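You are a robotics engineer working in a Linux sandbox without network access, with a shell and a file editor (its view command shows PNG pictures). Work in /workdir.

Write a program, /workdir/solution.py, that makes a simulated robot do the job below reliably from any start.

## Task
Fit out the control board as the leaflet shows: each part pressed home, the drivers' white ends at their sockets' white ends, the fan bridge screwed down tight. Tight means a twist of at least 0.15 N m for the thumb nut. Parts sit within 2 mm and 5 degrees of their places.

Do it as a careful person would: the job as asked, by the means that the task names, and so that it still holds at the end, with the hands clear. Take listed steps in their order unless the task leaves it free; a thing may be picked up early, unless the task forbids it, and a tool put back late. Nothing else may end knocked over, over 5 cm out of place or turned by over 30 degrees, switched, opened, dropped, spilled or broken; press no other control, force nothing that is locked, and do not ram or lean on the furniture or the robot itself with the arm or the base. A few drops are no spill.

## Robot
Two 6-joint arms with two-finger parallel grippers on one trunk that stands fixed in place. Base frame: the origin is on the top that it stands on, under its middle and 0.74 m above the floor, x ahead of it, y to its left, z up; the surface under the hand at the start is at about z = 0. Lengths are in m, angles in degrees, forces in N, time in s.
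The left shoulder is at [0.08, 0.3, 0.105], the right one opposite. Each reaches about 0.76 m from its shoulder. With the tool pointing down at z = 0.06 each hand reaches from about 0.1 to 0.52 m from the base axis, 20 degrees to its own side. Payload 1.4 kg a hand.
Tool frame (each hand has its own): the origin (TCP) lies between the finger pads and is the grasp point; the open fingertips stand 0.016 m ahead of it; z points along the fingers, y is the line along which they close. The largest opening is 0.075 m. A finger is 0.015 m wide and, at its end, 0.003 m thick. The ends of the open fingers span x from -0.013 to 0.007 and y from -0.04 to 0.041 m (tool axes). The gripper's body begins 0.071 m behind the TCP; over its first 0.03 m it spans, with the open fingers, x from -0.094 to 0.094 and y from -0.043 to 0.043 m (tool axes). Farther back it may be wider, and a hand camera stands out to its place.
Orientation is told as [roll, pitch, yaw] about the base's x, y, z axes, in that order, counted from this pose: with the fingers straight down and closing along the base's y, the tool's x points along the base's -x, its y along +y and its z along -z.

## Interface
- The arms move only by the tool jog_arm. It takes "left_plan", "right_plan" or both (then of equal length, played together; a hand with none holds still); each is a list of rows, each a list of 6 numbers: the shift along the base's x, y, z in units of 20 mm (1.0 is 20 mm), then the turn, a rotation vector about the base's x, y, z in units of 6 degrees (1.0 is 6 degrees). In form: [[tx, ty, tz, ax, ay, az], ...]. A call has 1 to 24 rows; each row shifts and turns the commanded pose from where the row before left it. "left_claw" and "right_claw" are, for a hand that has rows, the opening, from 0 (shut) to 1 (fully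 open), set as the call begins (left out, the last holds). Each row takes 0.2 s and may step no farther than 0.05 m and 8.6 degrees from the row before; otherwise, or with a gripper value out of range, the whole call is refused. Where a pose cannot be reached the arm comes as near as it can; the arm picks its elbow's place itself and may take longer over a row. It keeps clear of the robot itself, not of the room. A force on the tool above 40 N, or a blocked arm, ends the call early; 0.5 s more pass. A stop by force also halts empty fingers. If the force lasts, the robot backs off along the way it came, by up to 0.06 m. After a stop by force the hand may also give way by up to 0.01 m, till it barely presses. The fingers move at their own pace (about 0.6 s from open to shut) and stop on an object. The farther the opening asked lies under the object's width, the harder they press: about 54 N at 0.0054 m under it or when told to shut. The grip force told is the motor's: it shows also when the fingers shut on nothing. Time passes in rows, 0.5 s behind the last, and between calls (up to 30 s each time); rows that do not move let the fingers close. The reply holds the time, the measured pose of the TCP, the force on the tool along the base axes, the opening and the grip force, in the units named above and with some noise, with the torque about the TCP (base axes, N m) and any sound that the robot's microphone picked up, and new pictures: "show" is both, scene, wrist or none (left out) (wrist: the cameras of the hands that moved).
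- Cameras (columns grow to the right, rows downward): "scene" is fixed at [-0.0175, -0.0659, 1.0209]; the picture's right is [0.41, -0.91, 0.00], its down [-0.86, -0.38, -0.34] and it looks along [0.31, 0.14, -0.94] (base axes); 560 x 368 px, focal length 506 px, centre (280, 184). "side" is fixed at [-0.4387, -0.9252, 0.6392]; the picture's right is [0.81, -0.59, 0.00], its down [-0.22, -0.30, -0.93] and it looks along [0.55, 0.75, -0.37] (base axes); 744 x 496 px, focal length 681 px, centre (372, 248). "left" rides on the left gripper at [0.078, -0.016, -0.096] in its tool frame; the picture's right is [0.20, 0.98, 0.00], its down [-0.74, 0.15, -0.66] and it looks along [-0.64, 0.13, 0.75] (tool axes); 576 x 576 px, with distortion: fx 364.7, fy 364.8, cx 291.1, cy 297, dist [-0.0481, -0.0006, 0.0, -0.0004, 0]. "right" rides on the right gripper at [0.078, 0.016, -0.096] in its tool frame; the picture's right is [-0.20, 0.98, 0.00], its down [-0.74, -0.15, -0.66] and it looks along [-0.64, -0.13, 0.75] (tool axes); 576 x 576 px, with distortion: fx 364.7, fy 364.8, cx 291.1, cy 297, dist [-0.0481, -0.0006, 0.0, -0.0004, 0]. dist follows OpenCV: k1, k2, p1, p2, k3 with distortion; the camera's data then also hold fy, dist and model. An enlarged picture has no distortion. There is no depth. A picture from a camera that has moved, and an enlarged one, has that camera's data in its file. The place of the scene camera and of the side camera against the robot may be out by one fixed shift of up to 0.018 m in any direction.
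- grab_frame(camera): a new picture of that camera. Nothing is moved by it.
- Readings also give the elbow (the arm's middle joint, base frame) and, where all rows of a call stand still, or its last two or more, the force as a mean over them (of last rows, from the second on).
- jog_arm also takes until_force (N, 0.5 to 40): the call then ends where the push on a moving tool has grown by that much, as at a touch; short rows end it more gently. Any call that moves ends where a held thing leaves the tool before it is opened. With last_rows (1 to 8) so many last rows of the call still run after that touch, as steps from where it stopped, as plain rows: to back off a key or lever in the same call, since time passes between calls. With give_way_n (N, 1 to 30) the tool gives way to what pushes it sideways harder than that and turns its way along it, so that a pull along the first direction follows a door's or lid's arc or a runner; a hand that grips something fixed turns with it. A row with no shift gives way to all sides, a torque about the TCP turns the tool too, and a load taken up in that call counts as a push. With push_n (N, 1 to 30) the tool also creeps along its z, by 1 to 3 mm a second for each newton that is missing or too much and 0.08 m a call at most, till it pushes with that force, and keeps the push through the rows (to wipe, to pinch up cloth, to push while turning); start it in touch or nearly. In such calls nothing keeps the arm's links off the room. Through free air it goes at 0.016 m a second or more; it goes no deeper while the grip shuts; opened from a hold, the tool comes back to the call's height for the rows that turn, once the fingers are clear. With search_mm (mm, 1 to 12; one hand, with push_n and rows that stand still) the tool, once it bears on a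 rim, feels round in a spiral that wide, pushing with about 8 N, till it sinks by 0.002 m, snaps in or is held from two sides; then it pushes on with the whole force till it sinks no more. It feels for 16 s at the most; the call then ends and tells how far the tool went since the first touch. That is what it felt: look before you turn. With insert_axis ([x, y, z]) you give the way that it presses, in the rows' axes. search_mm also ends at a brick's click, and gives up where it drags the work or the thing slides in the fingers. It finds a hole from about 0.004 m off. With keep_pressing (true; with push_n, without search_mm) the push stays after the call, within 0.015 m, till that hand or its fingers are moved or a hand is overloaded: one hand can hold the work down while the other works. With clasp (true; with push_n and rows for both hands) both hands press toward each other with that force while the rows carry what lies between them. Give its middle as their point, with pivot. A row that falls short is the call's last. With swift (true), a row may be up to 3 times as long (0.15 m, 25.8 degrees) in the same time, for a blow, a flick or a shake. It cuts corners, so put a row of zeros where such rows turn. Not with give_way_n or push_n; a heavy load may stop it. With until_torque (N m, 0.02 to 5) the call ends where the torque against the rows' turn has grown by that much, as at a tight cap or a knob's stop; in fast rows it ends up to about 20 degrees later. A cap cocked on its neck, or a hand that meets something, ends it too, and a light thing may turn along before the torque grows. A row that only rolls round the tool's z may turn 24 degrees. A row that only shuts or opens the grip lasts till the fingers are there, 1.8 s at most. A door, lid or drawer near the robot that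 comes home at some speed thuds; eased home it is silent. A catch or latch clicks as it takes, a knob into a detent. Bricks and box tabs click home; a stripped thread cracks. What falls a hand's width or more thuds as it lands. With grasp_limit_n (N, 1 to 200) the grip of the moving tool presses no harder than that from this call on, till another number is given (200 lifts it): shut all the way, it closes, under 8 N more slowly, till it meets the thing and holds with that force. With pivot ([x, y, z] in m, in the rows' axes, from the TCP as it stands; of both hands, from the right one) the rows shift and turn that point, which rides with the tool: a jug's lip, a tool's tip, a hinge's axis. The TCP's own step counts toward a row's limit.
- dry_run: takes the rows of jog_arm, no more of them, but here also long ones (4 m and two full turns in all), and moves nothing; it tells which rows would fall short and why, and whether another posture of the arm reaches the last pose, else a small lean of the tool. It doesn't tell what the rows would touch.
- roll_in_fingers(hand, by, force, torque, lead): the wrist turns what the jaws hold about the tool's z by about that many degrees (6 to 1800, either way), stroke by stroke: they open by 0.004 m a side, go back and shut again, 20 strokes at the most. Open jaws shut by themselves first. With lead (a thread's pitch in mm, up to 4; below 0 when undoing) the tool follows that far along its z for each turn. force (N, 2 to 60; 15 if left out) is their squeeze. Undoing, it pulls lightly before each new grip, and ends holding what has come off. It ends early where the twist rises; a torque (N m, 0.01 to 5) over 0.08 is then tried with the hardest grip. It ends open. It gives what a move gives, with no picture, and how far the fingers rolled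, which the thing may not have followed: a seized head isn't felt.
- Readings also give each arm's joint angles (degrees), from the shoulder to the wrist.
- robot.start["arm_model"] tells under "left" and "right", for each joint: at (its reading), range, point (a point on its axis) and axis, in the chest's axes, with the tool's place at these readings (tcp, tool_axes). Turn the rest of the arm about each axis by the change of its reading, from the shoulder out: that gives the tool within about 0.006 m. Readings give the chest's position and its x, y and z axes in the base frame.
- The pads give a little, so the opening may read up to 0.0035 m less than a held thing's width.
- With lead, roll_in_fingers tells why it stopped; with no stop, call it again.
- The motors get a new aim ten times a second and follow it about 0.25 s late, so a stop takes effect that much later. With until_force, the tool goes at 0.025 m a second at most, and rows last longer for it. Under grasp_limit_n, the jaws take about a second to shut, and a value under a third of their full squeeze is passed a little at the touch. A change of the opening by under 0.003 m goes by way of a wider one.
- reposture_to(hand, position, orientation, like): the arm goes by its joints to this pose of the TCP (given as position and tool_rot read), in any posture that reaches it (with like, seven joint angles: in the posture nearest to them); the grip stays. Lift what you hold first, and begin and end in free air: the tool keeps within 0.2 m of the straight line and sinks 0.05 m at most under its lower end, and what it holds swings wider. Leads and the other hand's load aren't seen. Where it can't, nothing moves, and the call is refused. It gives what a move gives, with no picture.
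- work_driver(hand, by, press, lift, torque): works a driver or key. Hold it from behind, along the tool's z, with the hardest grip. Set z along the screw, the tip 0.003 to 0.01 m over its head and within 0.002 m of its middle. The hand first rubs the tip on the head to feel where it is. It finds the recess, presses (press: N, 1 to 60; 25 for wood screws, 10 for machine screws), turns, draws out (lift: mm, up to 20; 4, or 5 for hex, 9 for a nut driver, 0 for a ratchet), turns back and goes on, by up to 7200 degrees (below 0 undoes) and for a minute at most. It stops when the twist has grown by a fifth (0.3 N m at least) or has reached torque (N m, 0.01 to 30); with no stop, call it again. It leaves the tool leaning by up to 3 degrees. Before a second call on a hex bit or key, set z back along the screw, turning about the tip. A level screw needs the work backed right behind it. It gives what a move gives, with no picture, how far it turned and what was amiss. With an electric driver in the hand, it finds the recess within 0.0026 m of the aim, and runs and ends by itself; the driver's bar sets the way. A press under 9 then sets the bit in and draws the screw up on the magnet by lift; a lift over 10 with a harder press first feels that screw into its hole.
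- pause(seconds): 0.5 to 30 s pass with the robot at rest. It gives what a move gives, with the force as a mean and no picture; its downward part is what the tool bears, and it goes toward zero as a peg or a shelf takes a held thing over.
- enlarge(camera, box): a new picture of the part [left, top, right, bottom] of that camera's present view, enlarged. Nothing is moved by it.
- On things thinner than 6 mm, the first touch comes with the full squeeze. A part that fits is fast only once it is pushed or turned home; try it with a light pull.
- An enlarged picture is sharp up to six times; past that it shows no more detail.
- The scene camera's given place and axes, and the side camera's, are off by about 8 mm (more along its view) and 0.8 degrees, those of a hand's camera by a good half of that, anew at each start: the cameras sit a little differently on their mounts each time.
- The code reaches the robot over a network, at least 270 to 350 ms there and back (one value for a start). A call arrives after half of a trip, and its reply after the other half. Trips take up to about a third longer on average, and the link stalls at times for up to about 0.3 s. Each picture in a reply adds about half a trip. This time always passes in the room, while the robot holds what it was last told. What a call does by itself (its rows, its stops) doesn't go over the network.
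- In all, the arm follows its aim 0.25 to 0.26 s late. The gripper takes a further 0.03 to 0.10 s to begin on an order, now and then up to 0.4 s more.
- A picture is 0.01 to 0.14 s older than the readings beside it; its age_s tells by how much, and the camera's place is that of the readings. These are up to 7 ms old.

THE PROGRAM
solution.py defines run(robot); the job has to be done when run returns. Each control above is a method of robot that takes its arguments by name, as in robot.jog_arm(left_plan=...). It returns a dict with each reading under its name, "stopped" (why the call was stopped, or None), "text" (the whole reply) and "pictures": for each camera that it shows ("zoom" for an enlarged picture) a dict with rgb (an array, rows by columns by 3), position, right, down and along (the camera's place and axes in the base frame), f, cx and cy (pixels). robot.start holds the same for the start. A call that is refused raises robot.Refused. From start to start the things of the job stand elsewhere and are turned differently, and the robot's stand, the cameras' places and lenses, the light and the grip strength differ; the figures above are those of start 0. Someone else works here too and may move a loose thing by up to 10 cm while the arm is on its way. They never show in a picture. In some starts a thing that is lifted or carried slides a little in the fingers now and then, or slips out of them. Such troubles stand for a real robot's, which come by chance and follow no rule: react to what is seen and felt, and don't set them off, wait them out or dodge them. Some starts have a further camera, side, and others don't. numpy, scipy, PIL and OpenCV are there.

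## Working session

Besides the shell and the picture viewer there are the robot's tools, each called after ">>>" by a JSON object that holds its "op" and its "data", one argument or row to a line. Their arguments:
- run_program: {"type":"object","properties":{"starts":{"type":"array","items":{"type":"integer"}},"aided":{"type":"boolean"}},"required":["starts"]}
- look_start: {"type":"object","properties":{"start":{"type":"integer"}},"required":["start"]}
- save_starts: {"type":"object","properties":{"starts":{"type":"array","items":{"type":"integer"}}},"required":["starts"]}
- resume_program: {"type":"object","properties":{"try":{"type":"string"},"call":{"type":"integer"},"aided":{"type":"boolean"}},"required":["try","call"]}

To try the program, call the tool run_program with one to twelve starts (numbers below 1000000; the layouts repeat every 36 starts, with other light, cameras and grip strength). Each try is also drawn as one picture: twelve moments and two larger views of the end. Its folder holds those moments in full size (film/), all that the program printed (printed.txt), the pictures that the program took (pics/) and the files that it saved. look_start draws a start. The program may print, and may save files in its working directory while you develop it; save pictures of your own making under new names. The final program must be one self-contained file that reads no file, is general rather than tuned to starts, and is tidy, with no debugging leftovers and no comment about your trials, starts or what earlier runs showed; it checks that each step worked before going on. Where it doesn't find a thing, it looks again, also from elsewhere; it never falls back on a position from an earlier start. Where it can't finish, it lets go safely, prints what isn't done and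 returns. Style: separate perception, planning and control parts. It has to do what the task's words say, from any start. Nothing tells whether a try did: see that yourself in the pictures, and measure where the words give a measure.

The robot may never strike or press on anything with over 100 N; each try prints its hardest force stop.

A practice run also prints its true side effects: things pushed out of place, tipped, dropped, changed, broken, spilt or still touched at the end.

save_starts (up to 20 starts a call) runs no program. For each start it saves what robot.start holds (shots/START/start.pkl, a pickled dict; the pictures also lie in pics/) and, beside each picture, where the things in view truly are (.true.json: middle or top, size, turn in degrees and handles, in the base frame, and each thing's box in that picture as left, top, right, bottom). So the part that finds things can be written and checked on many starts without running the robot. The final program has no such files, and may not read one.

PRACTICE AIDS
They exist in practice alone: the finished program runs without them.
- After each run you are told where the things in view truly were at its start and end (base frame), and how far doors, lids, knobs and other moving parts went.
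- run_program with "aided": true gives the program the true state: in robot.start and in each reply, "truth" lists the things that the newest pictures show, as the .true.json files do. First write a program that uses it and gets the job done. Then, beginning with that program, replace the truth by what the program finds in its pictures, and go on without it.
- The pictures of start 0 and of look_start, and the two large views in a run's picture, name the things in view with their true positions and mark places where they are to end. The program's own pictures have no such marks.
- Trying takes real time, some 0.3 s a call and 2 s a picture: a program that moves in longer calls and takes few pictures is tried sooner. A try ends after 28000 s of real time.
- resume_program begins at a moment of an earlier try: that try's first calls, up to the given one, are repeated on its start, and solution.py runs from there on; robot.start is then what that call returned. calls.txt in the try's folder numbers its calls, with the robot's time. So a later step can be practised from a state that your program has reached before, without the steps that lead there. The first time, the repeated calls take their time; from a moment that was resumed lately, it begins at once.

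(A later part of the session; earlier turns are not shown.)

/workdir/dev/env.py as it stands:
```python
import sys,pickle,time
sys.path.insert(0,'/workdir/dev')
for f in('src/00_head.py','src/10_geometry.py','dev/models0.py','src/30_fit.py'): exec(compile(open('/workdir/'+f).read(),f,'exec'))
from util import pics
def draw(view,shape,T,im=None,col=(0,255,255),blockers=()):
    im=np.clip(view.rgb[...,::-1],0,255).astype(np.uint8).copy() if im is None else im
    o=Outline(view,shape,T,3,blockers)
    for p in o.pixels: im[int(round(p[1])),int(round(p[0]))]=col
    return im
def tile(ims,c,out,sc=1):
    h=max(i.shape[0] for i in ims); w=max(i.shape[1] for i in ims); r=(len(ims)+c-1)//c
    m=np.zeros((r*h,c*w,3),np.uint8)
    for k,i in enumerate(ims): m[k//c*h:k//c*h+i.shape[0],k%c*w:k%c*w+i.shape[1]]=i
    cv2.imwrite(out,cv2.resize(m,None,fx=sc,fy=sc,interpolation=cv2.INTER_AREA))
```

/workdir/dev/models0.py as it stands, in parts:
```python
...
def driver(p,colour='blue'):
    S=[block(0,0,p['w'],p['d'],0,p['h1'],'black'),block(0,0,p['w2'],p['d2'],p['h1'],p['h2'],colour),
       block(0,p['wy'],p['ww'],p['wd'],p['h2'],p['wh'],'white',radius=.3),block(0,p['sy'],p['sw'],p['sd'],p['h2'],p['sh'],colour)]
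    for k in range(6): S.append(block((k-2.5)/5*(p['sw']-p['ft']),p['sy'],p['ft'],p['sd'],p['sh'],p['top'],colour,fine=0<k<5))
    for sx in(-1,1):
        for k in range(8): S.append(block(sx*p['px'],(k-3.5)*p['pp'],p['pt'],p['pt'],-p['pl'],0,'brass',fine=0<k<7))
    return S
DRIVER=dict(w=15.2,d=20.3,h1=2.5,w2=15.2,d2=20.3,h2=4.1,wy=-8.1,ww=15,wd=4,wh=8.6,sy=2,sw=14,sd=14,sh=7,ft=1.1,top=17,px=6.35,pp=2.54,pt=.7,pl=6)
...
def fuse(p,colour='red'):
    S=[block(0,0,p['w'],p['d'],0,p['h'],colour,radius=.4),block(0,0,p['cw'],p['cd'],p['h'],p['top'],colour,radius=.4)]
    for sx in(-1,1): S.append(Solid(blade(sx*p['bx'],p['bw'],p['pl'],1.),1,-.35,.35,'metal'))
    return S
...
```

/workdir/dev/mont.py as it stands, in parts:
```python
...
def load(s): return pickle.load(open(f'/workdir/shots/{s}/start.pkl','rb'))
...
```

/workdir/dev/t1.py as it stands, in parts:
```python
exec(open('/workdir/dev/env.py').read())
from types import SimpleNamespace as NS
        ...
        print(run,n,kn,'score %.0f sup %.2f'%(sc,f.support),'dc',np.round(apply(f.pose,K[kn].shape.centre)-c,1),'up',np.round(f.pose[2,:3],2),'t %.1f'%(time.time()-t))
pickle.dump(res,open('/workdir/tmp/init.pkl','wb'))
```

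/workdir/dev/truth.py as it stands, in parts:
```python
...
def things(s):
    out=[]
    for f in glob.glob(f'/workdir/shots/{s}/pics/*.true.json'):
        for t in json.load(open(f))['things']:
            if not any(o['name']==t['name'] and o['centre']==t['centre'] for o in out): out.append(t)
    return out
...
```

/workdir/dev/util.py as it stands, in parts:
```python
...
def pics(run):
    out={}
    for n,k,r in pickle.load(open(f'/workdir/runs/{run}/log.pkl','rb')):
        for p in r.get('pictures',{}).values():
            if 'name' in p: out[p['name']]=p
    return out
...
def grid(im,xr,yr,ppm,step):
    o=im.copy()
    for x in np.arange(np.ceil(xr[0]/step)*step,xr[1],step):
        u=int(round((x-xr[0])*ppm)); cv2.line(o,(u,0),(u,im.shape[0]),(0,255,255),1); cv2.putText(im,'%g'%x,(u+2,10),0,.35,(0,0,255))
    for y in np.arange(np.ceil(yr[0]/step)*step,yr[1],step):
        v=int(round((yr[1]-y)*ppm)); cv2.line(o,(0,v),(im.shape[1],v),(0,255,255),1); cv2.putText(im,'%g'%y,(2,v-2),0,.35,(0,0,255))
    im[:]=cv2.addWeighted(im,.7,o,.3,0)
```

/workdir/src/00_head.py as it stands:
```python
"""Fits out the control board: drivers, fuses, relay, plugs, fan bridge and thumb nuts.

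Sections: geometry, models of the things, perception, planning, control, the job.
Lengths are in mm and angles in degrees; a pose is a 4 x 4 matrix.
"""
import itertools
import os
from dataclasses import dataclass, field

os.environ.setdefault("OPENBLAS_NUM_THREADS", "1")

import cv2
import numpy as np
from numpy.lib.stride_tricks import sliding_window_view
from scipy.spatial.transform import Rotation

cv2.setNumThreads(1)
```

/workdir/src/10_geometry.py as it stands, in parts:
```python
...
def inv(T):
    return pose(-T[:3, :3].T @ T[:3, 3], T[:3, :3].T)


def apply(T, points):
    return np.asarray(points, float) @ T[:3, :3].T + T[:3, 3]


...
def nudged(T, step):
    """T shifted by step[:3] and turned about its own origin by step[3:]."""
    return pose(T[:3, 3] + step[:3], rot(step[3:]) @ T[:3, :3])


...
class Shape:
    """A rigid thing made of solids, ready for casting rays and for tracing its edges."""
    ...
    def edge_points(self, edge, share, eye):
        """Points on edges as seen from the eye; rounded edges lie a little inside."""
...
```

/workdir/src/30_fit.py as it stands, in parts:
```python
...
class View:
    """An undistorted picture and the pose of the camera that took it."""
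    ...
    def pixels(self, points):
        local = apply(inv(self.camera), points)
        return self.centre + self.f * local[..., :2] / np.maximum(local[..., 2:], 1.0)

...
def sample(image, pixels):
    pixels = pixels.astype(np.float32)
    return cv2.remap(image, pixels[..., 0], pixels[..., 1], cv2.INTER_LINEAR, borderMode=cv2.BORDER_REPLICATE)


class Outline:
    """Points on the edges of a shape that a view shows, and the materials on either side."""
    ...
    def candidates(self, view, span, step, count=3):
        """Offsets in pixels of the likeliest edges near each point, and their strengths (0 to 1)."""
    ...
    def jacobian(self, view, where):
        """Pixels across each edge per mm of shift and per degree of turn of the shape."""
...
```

View /workdir/tmp/a.png

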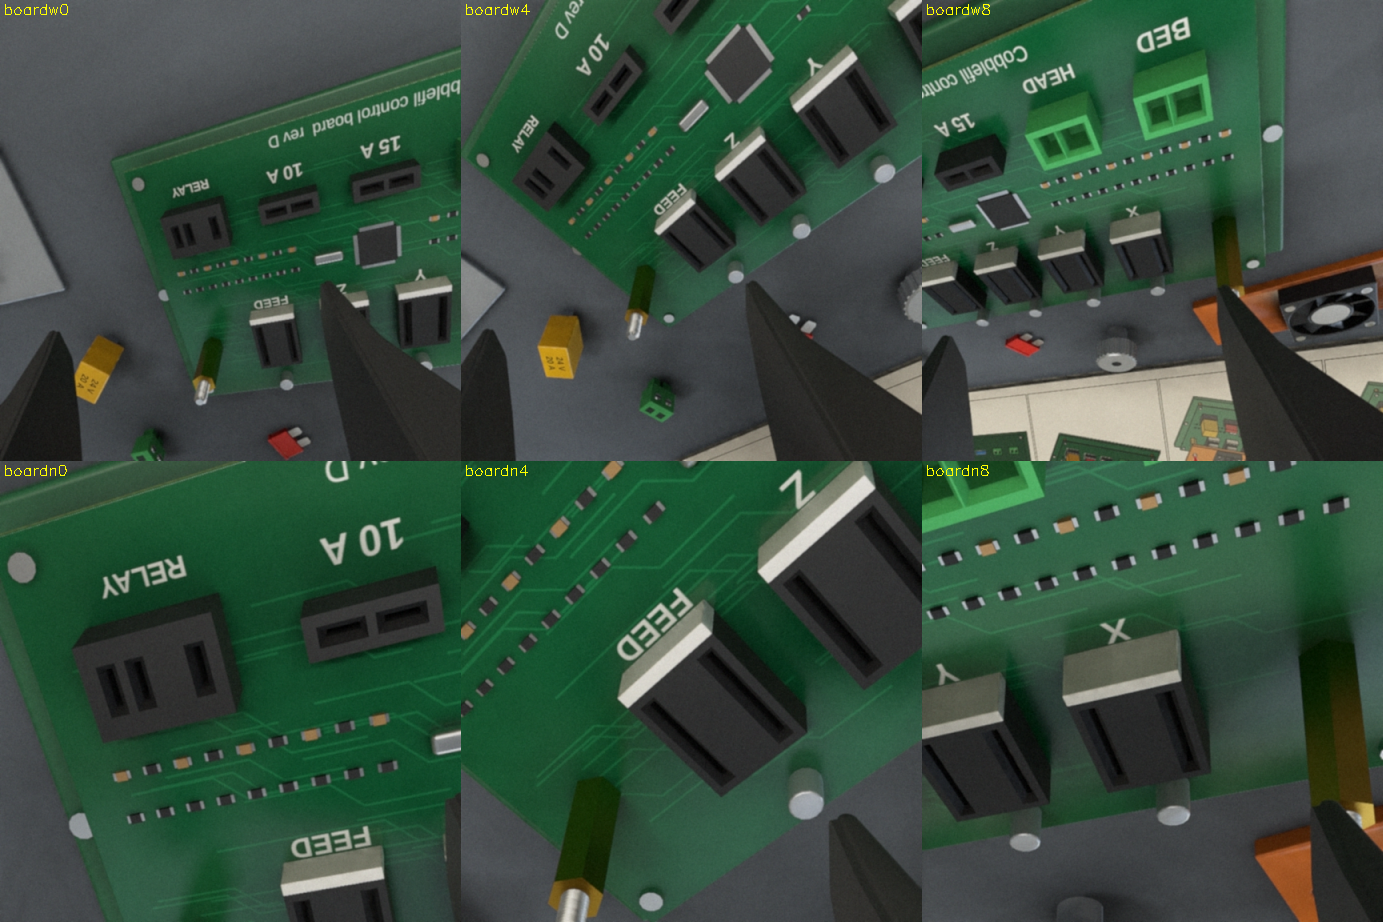

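View /workdir/start0/pics/000_scene.png

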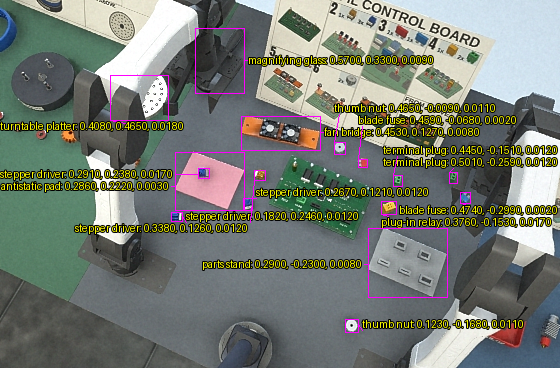

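```bash
cd /workdir; python - <<'E'
import sys; sys.path.insert(0,'dev')
from truth import things
for t in things(0): print({k:v for k,v in t.items() if k not in('box',)})
E
cat dev/p2.py; cat dev/p3.py
```

```text
{'name': 'fan bridge', 'centre': [0.453, 0.127, 0.008], 'size': [0.172, 0.044, 0.015], 'yaw': 101.0, 'tilt': 0, 'foot_top_z': [0.0, 0.015]}
{'name': 'stepper driver', 'centre': [0.291, 0.238, 0.017], 'size': [0.015, 0.02, 0.023], 'yaw': 28.0, 'tilt': 0, 'foot_top_z': [0.005, 0.028]}
{'name': 'stepper driver', 'centre': [0.267, 0.121, 0.012], 'size': [0.015, 0.02, 0.023], 'yaw': -52.0, 'tilt': 0, 'foot_top_z': [0.0, 0.023]}
{'name': 'stepper driver', 'centre': [0.182, 0.246, 0.012], 'size': [0.015, 0.02, 0.023], 'yaw': 24.0, 'tilt': 0, 'foot_top_z': [0.0, 0.023]}
{'name': 'stepper driver', 'centre': [0.338, 0.126, 0.012], 'size': [0.015, 0.02, 0.023], 'yaw': -175.0, 'tilt': 0, 'foot_top_z': [0.0, 0.023]}
{'name': 'terminal plug', 'centre': [0.501, -0.259, 0.012], 'size': [0.017, 0.012, 0.023], 'yaw': 7.0, 'tilt': 0, 'foot_top_z': [0.0, 0.023]}
{'name': 'terminal plug', 'centre': [0.445, -0.151, 0.012], 'size': [0.017, 0.012, 0.023], 'yaw': -171.0, 'tilt': 0, 'foot_top_z': [0.0, 0.023]}
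{'name': 'blade fuse', 'centre': [0.474, -0.299, 0.002], 'size': [0.019, 0.005, 0.019], 'yaw': -112.0, 'tilt': 87, 'foot_top_z': [-0.001, 0.005]}
{'name': 'blade fuse', 'centre': [0.459, -0.068, 0.002], 'size': [0.019, 0.005, 0.019], 'yaw': 24.0, 'tilt': 87, 'foot_top_z': [-0.001, 0.005]}
{'name': 'plug-in relay', 'centre': [0.376, -0.153, 0.017], 'size': [0.023, 0.015, 0.034], 'yaw': -44.0, 'tilt': 0, 'foot_top_z': [0.0, 0.034]}
{'name': 'thumb nut', 'centre': [0.123, -0.168, 0.011], 'size': [0.023, 0.023, 0.022], 'yaw': 16.0, 'tilt': 0, 'foot_top_z': [0.0, 0.022]}
{'name': 'thumb nut', 'centre': [0.465, -0.009, 0.011], 'size': [0.023, 0.023, 0.022], 'yaw': 38.0, 'tilt': 0, 'foot_top_z': [0.0, 0.022]}
{'name': 'parts stand', 'centre': [0.29, -0.23, 0.008], 'size': [0.14, 0.096, 0.016], 'yaw': -90.0, 'tilt': 0, 'foot_top_z': [0.0, 0.016]}
{'name': 'antistatic pad', 'centre': [0.286, 0.222, 0.003], 'size': [0.124, 0.096, 0.005], 'yaw': -87.0, 'tilt': 0, 'foot_top_z': [0.0, 0.005]}
{'name': 'magnifying glass', 'centre': [0.57, 0.33, 0.009], 'size': [0.19, 0.083, 0.018], 'yaw': 176.0, 'tilt': 0, 'foot_top_z': [0.0, 0.018], 'handles': [[0.618, 0.327, 0.009]]}
{'name': 'turntable platter', 'centre': [0.408, 0.465, 0.018], 'size': [0.134, 0.134, 0.036], 'yaw': 20.0, 'tilt': 0, 'foot_top_z': [0.0, 0.036]}
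def run(robot):
    t0=time.time()
    s=setup(robot); T=robot.start['truth']
    first=T[0]['centre']
    start0=abs(first[0]-0.453)<1e-3 and abs(first[1]-0.127)<1e-3
    seen=set()
    for i,t in enumerate(T):
        n=t['name']
        if n not in('stepper driver','terminal plug','blade fuse','plug-in relay','thumb nut','fan bridge'): continue
        if start0:
            if (n in seen and n!='blade fuse') or (n=='terminal plug' and t['centre'][0]>.5) or (n=='thumb nut' and t['centre'][0]>.4): continue
        elif t['tilt'] in (0,87): continue
        seen.add(n)
        X=np.array(t['centre']); h='left' if X[1]>0.03 else 'right'
        az=np.degrees(np.arctan2(X[1]-(0.3 if h=='left' else -0.3),X[0]-0.06))
        for j,(yaw,pitch) in enumerate([(-100,0),(-60,-35),(0,-35),(0,25),(0,-10),(60,-35),(100,0)]):
            R=Rof([0,pitch,az+yaw]); p=X-R@np.array([0.01,0,0.07 if n!='fan bridge' else 0.1])
            if s.kin[h].margin(p,R)<2 or (X[0]>.42 and abs(yaw)>70): continue
            travel(s,h,p,R,zsafe=0.08)
            pic=s.zoom(h,f"{n.split()[-1]}{i}_{j}",X,0.032 if n!='fan bridge' else 0.1,wristcam(s,h)); pic['truth']=t
        travel(s,h,[0.33,0.3 if h=='left' else -0.3,0.12],R0) if not start0 and abs(X[1])<0.12 else None
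    if start0:
        travel(s,'left',[0.33,0.3,0.12],R0)
        h='right'
        for j,(X,yaw,pitch) in enumerate([([0.32,-0.06,0.02],0,0),([0.32,-0.06,0.02],60,-35),([0.32,-0.06,0.02],130,0),([0.37,-0.05,0.02],90,-10),([0.37,-0.05,0.02],-30,-10),([0.32,0.0,0.02],0,-30),([0.32,0.05,0.02],30,-10),([0.37,0.05,0.02],100,-20),([0.37,0.05,0.02],0,-30)]):
            R=Rof([0,pitch,yaw]); p=np.array(X)-R@np.array([0.02,0,0.075])
            travel(s,h,p,R,zsafe=0.08)
            s.zoom(h,f'boardw{j}',X,0.09,wristcam(s,h)); s.zoom(h,f'boardn{j}',X,0.04,wristcam(s,h))
    print(t0,time.time()-t0)
    s.save()
def run(robot):
    s=setup(robot)
    X=np.array([0.27,0.05,0.13])
    # right camera looks level at the left hand
    R=Rof([0,-45,70]); 
    travel(s,'right',X+[-0.0,-0.14,0.05],R)
    for j,(yaw,claw) in enumerate([(-20,0.3),(70,0.3),(-110,0.3),(-110,1.0),(-65,0.3)]):
        travel(s,'left',X,Rof([0,0,yaw]),left_claw=claw)
        s.pic('right',f'gw{j}')
        s.zoom('right',f'gn{j}',X+[0,0,0.005],0.04,wristcam(s,'right'))
        s.zoom('side',f'gs{j}',X+[0,0,0.08],0.16,robot.start['pictures']['side'])
    travel(s,'left',[0.33,0.3,0.12],R0)
    travel(s,'right',[0.27,-0.2,0.12],R0)
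    for h in('left','right'):
        travel(s,h,[0.29,0.23 if h=='left' else -0.23,0.05],R0)
        for claw in(0.,0.3,1.):
            s.rel(h,[0,0,0],**{h+'_claw':claw})
            p,R=s.pose(h)
            if claw<1: s.zoom(h,f'{h}{claw}',p+R[:,2]*0.005,0.024,wristcam(s,h))
            else: s.zoom(h,f'{h}{claw}',p+R[:,2]*0.005,0.05,wristcam(s,h))
    # dither trials
    h='right'; travel(s,h,[0.33,-0.03,0.07],R0)
    rng=np.random.default_rng(0); kin=s.kin[h]
    for mode in ['none','joint6','joint10']:
      for i in range(6):
        tgt=np.array([0.33,-0.03,0.07])+rng.uniform(-0.006,0.006,3)
        p0,Rc=s.cmd[h]; q=kin.ik(tgt,R0)
        amps={'none':[],'joint6':[1,-.8,.6,-.4,.2],'joint10':[1,-.9,.8,-.7,.6,-.5,.4,-.3,.2]}[mode]
        rows=[]; pc,Rcur=p0,Rc; b=kin.fk(q)
        for a in amps+[0,0]:
            pp,RR=kin.fk(q+a*np.array([0.7,0.7,-0.9,1.2,1.2,1.2])); pp=pp-b[0]+tgt; RR=RR@b[1].T@R0
            rows.append([float(v) for v in list((pp-pc)/0.02)+list(Rot.from_matrix(RR@Rcur.T).as_rotvec(degrees=True)/6)]); pc,Rcur=pp,RR
        s.call('jog_arm',right_plan=rows); s.cmd[h]=(tgt,R0); s.show(h,mode)
        print('      dq',np.round(kin.ik(*s.pose(h))-q,2))
        if i%2==0 and mode=='none' or mode=='joint6': s.zoom(h,f'd_{mode}{i}',[0.33,-0.03,0.02],0.05,wristcam(s,h))
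    s.save()
```

```bash
cd /workdir; cat > dev/ba.py <<'E'
exec(open('/workdir/dev/env.py').read())
from types import SimpleNamespace as NS
def bundle(make,p,views,poses,free,sig=1.0,iters=8,search=(8,6,4,3,3,2.5,2.5,2.5),sigs={},verbose=True,blockers=None):
    p=dict(p); p0=dict(p); n=len(free); V=len(views)
    for it,rng in enumerate(search):
        shapes=[Shape(make(p,i)) for i in range(V)] if make.__code__.co_argcount>1 else [Shape(make(p))]*V
        base=shapes[0]
        alt=[]
        for k in free:
            q=dict(p); q[k]+=0.01; alt.append(Shape(make(q,0) if make.__code__.co_argcount>1 else make(q)))
        data=[]
        for i,(v,T) in enumerate(zip(views,poses)):
            o=Outline(v,shapes[i],T,3)
            if len(o)<20: data.append(None); continue
            off,st=o.candidates(v,int(np.ceil(rng)),1)
            J=o.jacobian(v,T); eye=apply(inv(T),v.camera[:3,3])
            Jp=np.array([np.sum((v.pixels(apply(T,a.edge_points(o.edge,o.share,eye)))-o.pixels)*o.normals,1)/0.01 for a in alt]).T
            data.append((off,st,J,Jp))
        x=np.zeros(n+6*V)
        for width in np.maximum(rng*np.array([.6,.45,.35,.25,.2]),.6):
            H=np.zeros((n+6*V,)*2); g=np.zeros(n+6*V); sup=[]
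            for j,k in enumerate(free):
                s=sigs.get(k,sig); H[j,j]+=1/s**2; g[j]+=(p0[k]-p[k])/s**2
            for i,d in enumerate(data):
                idx=np.r_[0:n,n+6*i:n+6*i+6]
                H[idx[n:],idx[n:]]+=1/np.array([5,5,5,5,5,5.])**2
                if d is None: continue
                off,st,J,Jp=d; A=np.c_[Jp,J]
                m=off-(A@x[idx])[:,None]; w=st*np.exp(-.5*(m/width)**2); tot=w.sum(1); t=(w*off).sum(1)/(tot+1e-9); w=tot/(tot+.25)/(4*width)**2
                H[np.ix_(idx,idx)]+=A.T@(A*w[:,None]); g[idx]+=A.T@(w*t); sup.append((st*np.exp(-.5*(m/1.2)**2)).max(1).mean())
            x=np.linalg.solve(H,g)
        for j,k in enumerate(free): p[k]+=x[j]
        poses=[nudged(T,x[n+6*i:n+6*i+6]) for i,T in enumerate(poses)]
    sd=np.sqrt(np.diag(np.linalg.inv(H)))
    if verbose:
        print(' '.join('%s=%.2f(%.2f)'%(k,p[k],sd[j]) for j,k in enumerate(free))); print('support',np.round(sup,2))
    return p,poses
def show(make,p,views,poses,out='/workdir/tmp/a.png',c=4,sc=.7,crop=None):
    ims=[]
    for i,(v,T) in enumerate(zip(views,poses)):
        sh=Shape(make(p,i) if make.__code__.co_argcount>1 else make(p))
        im=draw(v,sh,T)
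        if crop:
            u=np.clip(v.pixels(apply(T,sh.centre)).astype(int),crop,v.size-crop); im=im[u[1]-crop:u[1]+crop,u[0]-crop:u[0]+crop]
        ims.append(im)
    tile(ims,c,out,sc)
INIT=pickle.load(open('/workdir/tmp/init.pkl','rb'))
_P={}
def gather(kinds,minsup=0.5):
    out=[]
    for (run,n),(k,T,s) in INIT.items():
        if k in kinds and s>=minsup:
            if run not in _P: _P[run]=pics(run)
            out.append((View(_P[run][n]),T,k,run+'/'+n))
    return out
E
cat > dev/t2.py <<'E'
exec(open('/workdir/dev/ba.py').read())
g=gather(['driver','gold']); print([x[3] for x in g])
mk=lambda p,i: driver(p,'blue' if g[i][2]=='driver' else 'gold')
V=[x[0] for x in g]
p,T=bundle(mk,DRIVER,V,[x[1] for x in g],[k for k in DRIVER],sigs={'pp':.005,'d':.1})
show(mk,p,V,T,c=5,sc=.8,crop=170)
E
python dev/t2.py
```

```text
['005_start0/driver1_0', '005_start0/driver1_2', '005_start0/driver1_4', '005_start0/driver1_6', '005_start5/driver2_0', '005_start5/driver2_1', '005_start5/driver2_2', '005_start5/driver2_4', '005_start5/driver2_5', '005_start5/driver2_6', '005_start5/driver3_0', '005_start5/driver3_1', '005_start5/driver3_2', '005_start5/driver3_4', '005_start5/driver3_5', '005_start5/driver3_6', '005_start10/driver4_0', '005_start10/driver4_1', '005_start10/driver4_2', '005_start10/driver4_4', '005_start10/driver4_5', '005_start10/driver4_6', '005_start3/driver1_0', '005_start3/driver1_1', '005_start3/driver1_2', '005_start3/driver1_4', '005_start3/driver1_5', '005_start3/driver1_6']
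w=15.13(0.03) d=20.36(0.04) h1=2.44(0.01) w2=15.15(0.03) d2=20.37(0.04) h2=4.05(0.01) wy=-8.06(0.02) ww=15.13(0.04) wd=4.30(0.03) wh=9.02(0.02) sy=2.31(0.01) sw=14.01(0.03) sd=14.57(0.03) sh=6.98(0.04) ft=1.26(0.01) top=16.98(0.03) px=6.37(0.01) pp=2.54(0.00) pt=0.78(0.00) pl=6.05(0.02)
support [0.84 0.53 0.47 0.52 0.9  0.88 0.87 0.9  0.85 0.88 0.7  0.9  0.82 0.75 0.87 0.82 0.76 0.77 0.81 0.74 0.76 0.67 0.78 0.85 0.8  0.85 0.86 0.76]
```

View /workdir/tmp/a.png

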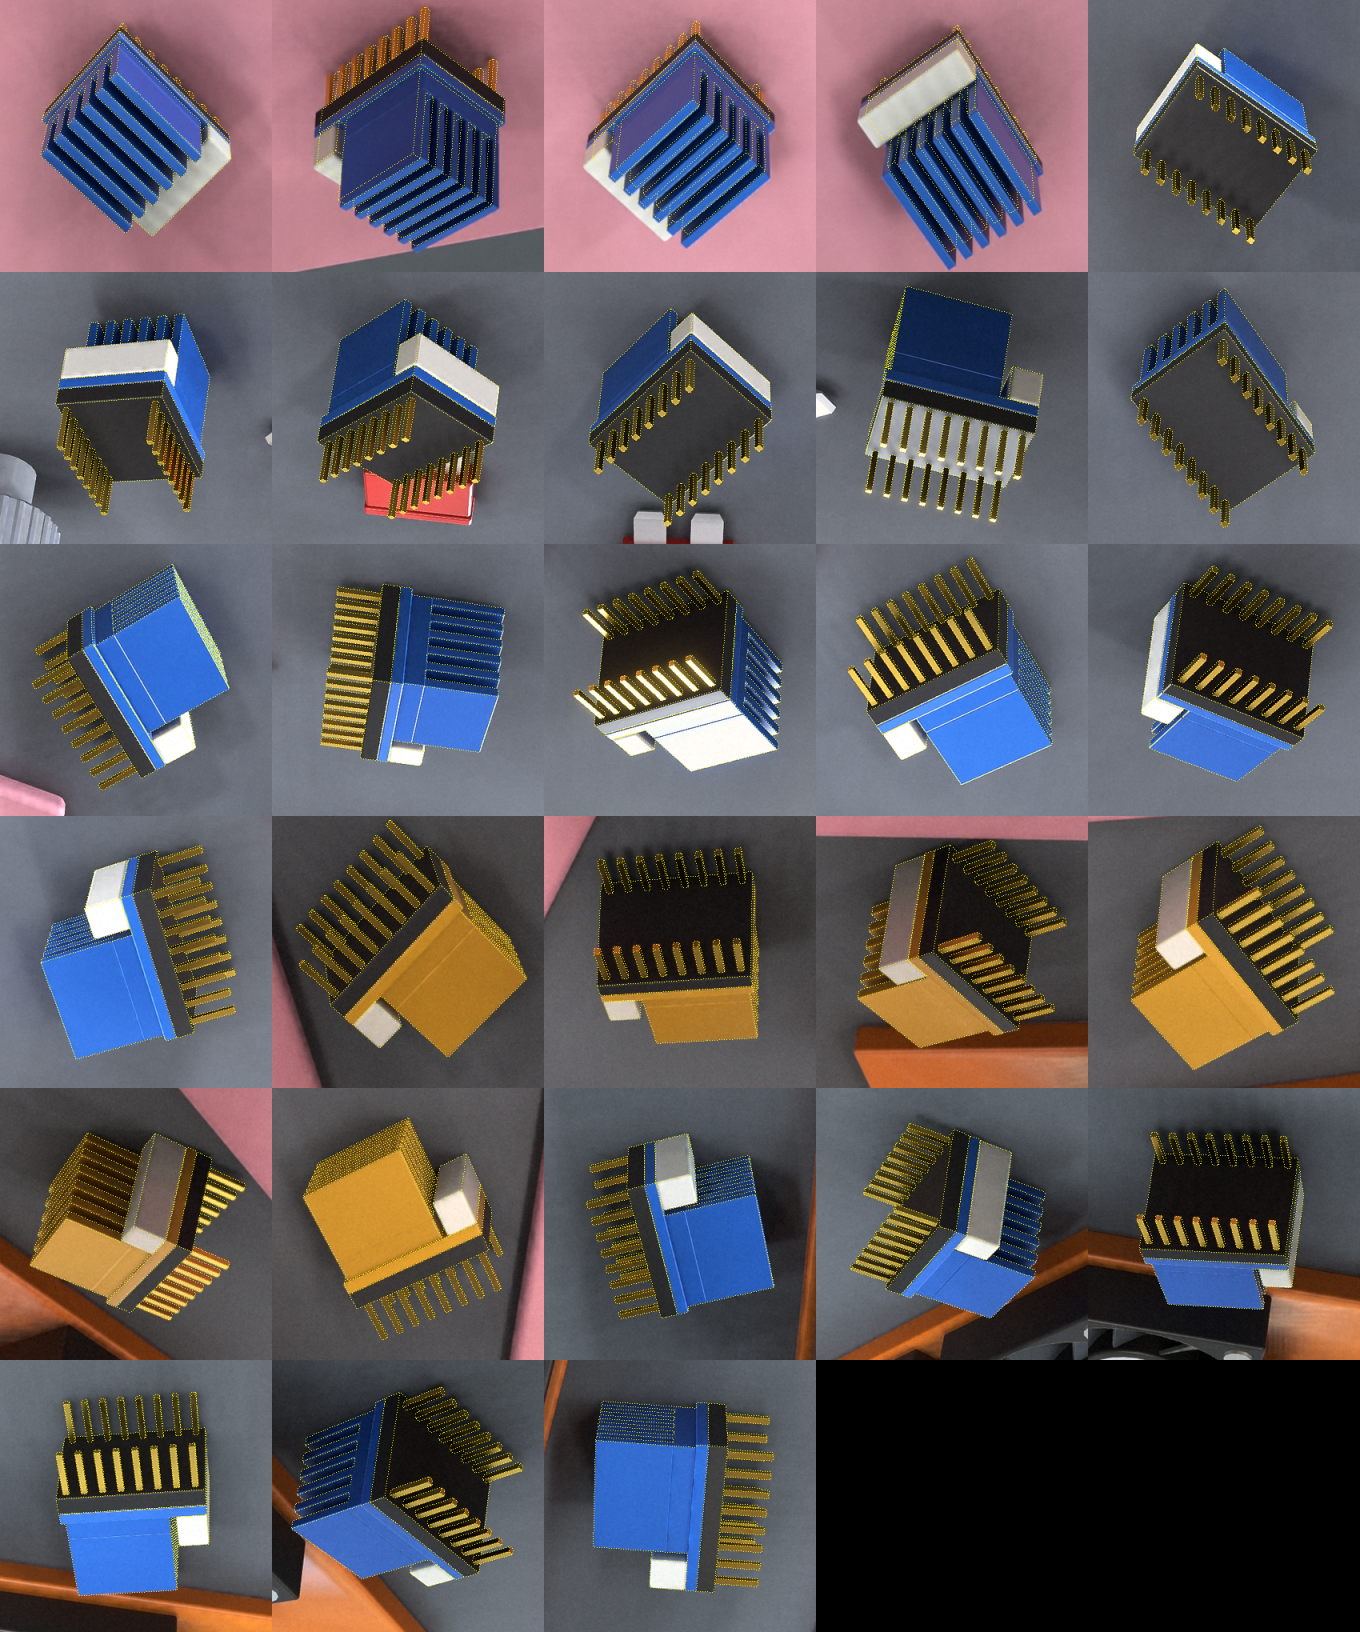

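```bash
cd /workdir; cat > dev/t2.py <<'E'
exec(open('/workdir/dev/ba.py').read())
g=gather(['plug'],.4); print([x[3] for x in g])
V=[x[0] for x in g]
p,T=bundle(plug,PLUG,V,[x[1] for x in g],[k for k in PLUG],sigs={'w':.01})
show(plug,p,V,T,c=5,sc=.8,crop=170)
g=gather(['relay'],.4); print([x[3] for x in g])
V=[x[0] for x in g]
p,T=bundle(relay,RELAY,V,[x[1] for x in g],[k for k in RELAY if k!='r'],sigs={'h':.01})
show(relay,p,V,T,c=6,sc=.55,crop=210,out='tmp/b.png')
E
python dev/t2.py
```

```text
['005_start0/plug6_1', '005_start0/plug6_2', '005_start0/plug6_4', '005_start0/plug6_5', '005_start10/plug5_0', '005_start10/plug5_2', '005_start10/plug5_4', '005_start10/plug5_5', '005_start10/plug5_6', '005_start10/plug6_0', '005_start10/plug6_1', '005_start10/plug6_2', '005_start10/plug6_4', '005_start10/plug6_5', '005_start10/plug6_6']
w=17.00(0.01) d=11.84(0.03) h=14.87(0.04) x1=-3.64(0.03) w1=6.50(0.03) x2=4.31(0.03) w2=4.51(0.03) pl=7.82(0.03) pd=6.79(0.03) py=-0.06(0.03) qx=3.76(0.02) qy=1.01(0.03) qw=4.52(0.04) qd=5.06(0.04) cx=3.78(0.02) cz=8.99(0.03) cd=4.24(0.03) ch=0.50(0.02)
support [0.69 0.73 0.89 0.75 0.81 0.75 0.84 0.65 0.71 0.7  0.65 0.74 0.72 0.78 0.66]
['005_start0/relay9_0', '005_start0/relay9_1', '005_start0/relay9_2', '005_start0/relay9_4', '005_start0/relay9_5', '005_start0/relay9_6', '005_start3/relay9_0', '005_start3/relay9_1', '005_start3/relay9_2', '005_start3/relay9_3', '005_start3/relay9_4', '005_start3/relay9_5', '005_start3/relay9_6', '005_start7/relay9_0', '005_start7/relay9_1', '005_start7/relay9_2', '005_start7/relay9_4', '005_start7/relay9_5', '005_start7/relay9_6']
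w=23.27(0.03) d=15.64(0.02) h=26.00(0.01) x1=-8.29(0.03) x2=2.49(0.03) x3=7.69(0.03) bw=6.67(0.03) pl=9.36(0.03)
support [0.32 0.67 0.67 0.77 0.68 0.77 0.8  0.7  0.73 0.77 0.71 0.76 0.59 0.74 0.75 0.6  0.76 0.72 0.72]
```

View /workdir/tmp/a.png

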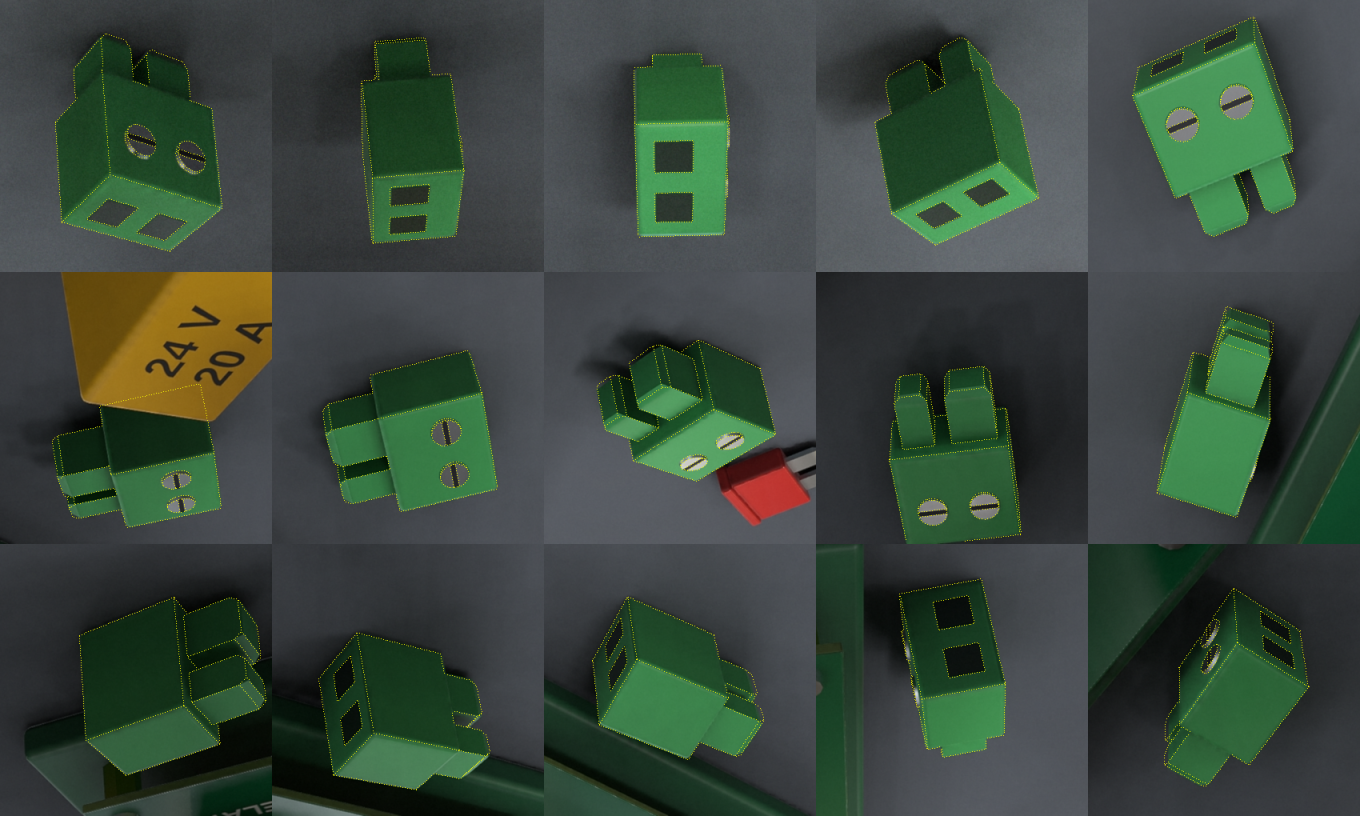

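View /workdir/tmp/b.png

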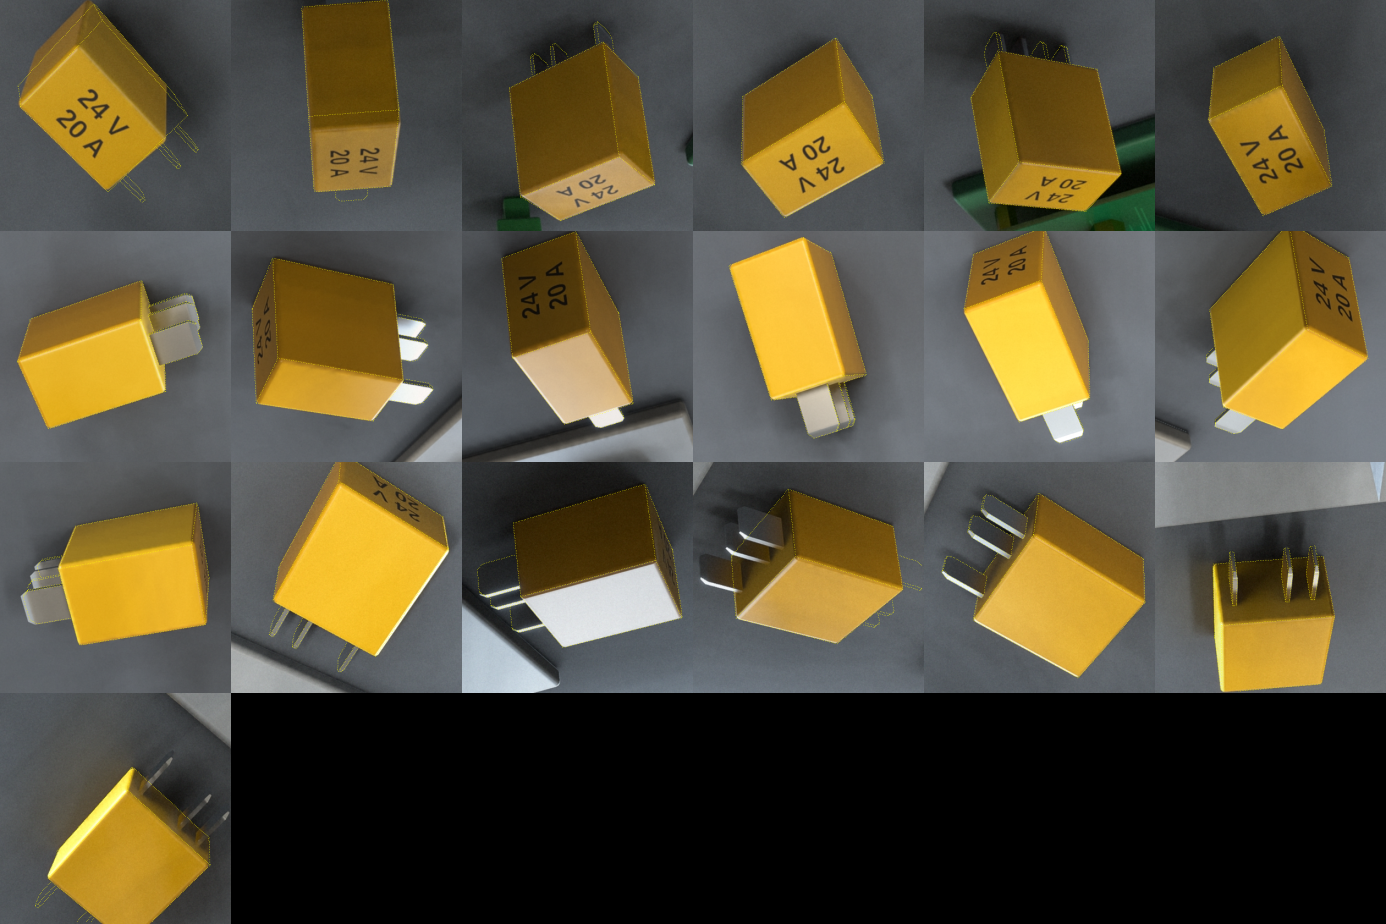

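```bash
cd /workdir; cat >> dev/ba.py <<'E'
def face(v,T,O,ex,ey,xr,yr,ppm,step=2,gamma=1):
    from util import grid
    xs=np.arange(xr[0],xr[1],1/ppm); ys=np.arange(yr[1],yr[0],-1/ppm)
    X=np.array(O)+xs[None,:,None]*ex+ys[:,None,None]*ey
    im=sample(v.rgb,v.pixels(apply(T,X)))[...,::-1]
    im=np.clip(255*(im/255)**gamma,0,255).astype(np.uint8).copy(); grid(im,xr,yr,ppm,step); return im
E
cat > dev/t2.py <<'E'
exec(open('/workdir/dev/ba.py').read())
g=gather(['relay'],.4); g=[x for i,x in enumerate(g) if i not in(0,1,4,15,18)]
V=[x[0] for x in g]
RELAY.update(h=25,w=22.5,d=15,pl=9)
p,T=bundle(relay,RELAY,V,[x[1] for x in g],[k for k in RELAY if k!='r'],sigs={'h':.01})
ims=[face(V[i],T[i],[0,0,25],EX,EY,(-12,12),(-8,8),28) for i in(1,2,4,5,8,10)]
tile(ims,2,'tmp/a.png')
g=gather(['fuse','sky'],.3); print([x[3] for x in g])
V=[x[0] for x in g]
mk=lambda p,i: fuse(p,'red' if g[i][2]=='fuse' else 'sky')
p,T=bundle(mk,FUSE,V,[x[1] for x in g],[k for k in FUSE],sigs={'cw':.01})
show(mk,p,V,T,c=4,sc=1.1,crop=150,out='tmp/b.png')
E
python dev/t2.py
```

```text
w=22.66(0.03) d=15.37(0.02) h=25.00(0.01) x1=-8.09(0.03) x2=2.43(0.03) x3=7.49(0.03) bw=6.49(0.03) pl=9.13(0.03)
support [0.65 0.77 0.8  0.81 0.73 0.78 0.7  0.81 0.78 0.61 0.7  0.71 0.76 0.72]
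['005_start0/fuse7_1', '005_start0/fuse7_2', '005_start0/fuse7_4', '005_start0/fuse7_5', '005_start0/fuse8_1', '005_start0/fuse8_2', '005_start0/fuse8_4', '005_start0/fuse8_5', '005_start3/fuse8_0', '005_start3/fuse8_1', '005_start3/fuse8_2', '005_start3/fuse8_4', '005_start3/fuse8_5', '005_start3/fuse8_6']
w=18.57(0.05) d=4.18(0.03) h=10.26(0.05) cw=19.10(0.01) cd=4.89(0.03) top=12.38(0.05) bx=4.63(0.02) bw=5.34(0.03) pl=6.51(0.04)
support [0.75 0.78 0.87 0.56 0.76 0.78 0.89 0.72 0.71 0.72 0.69 0.82 0.72 0.47]
```

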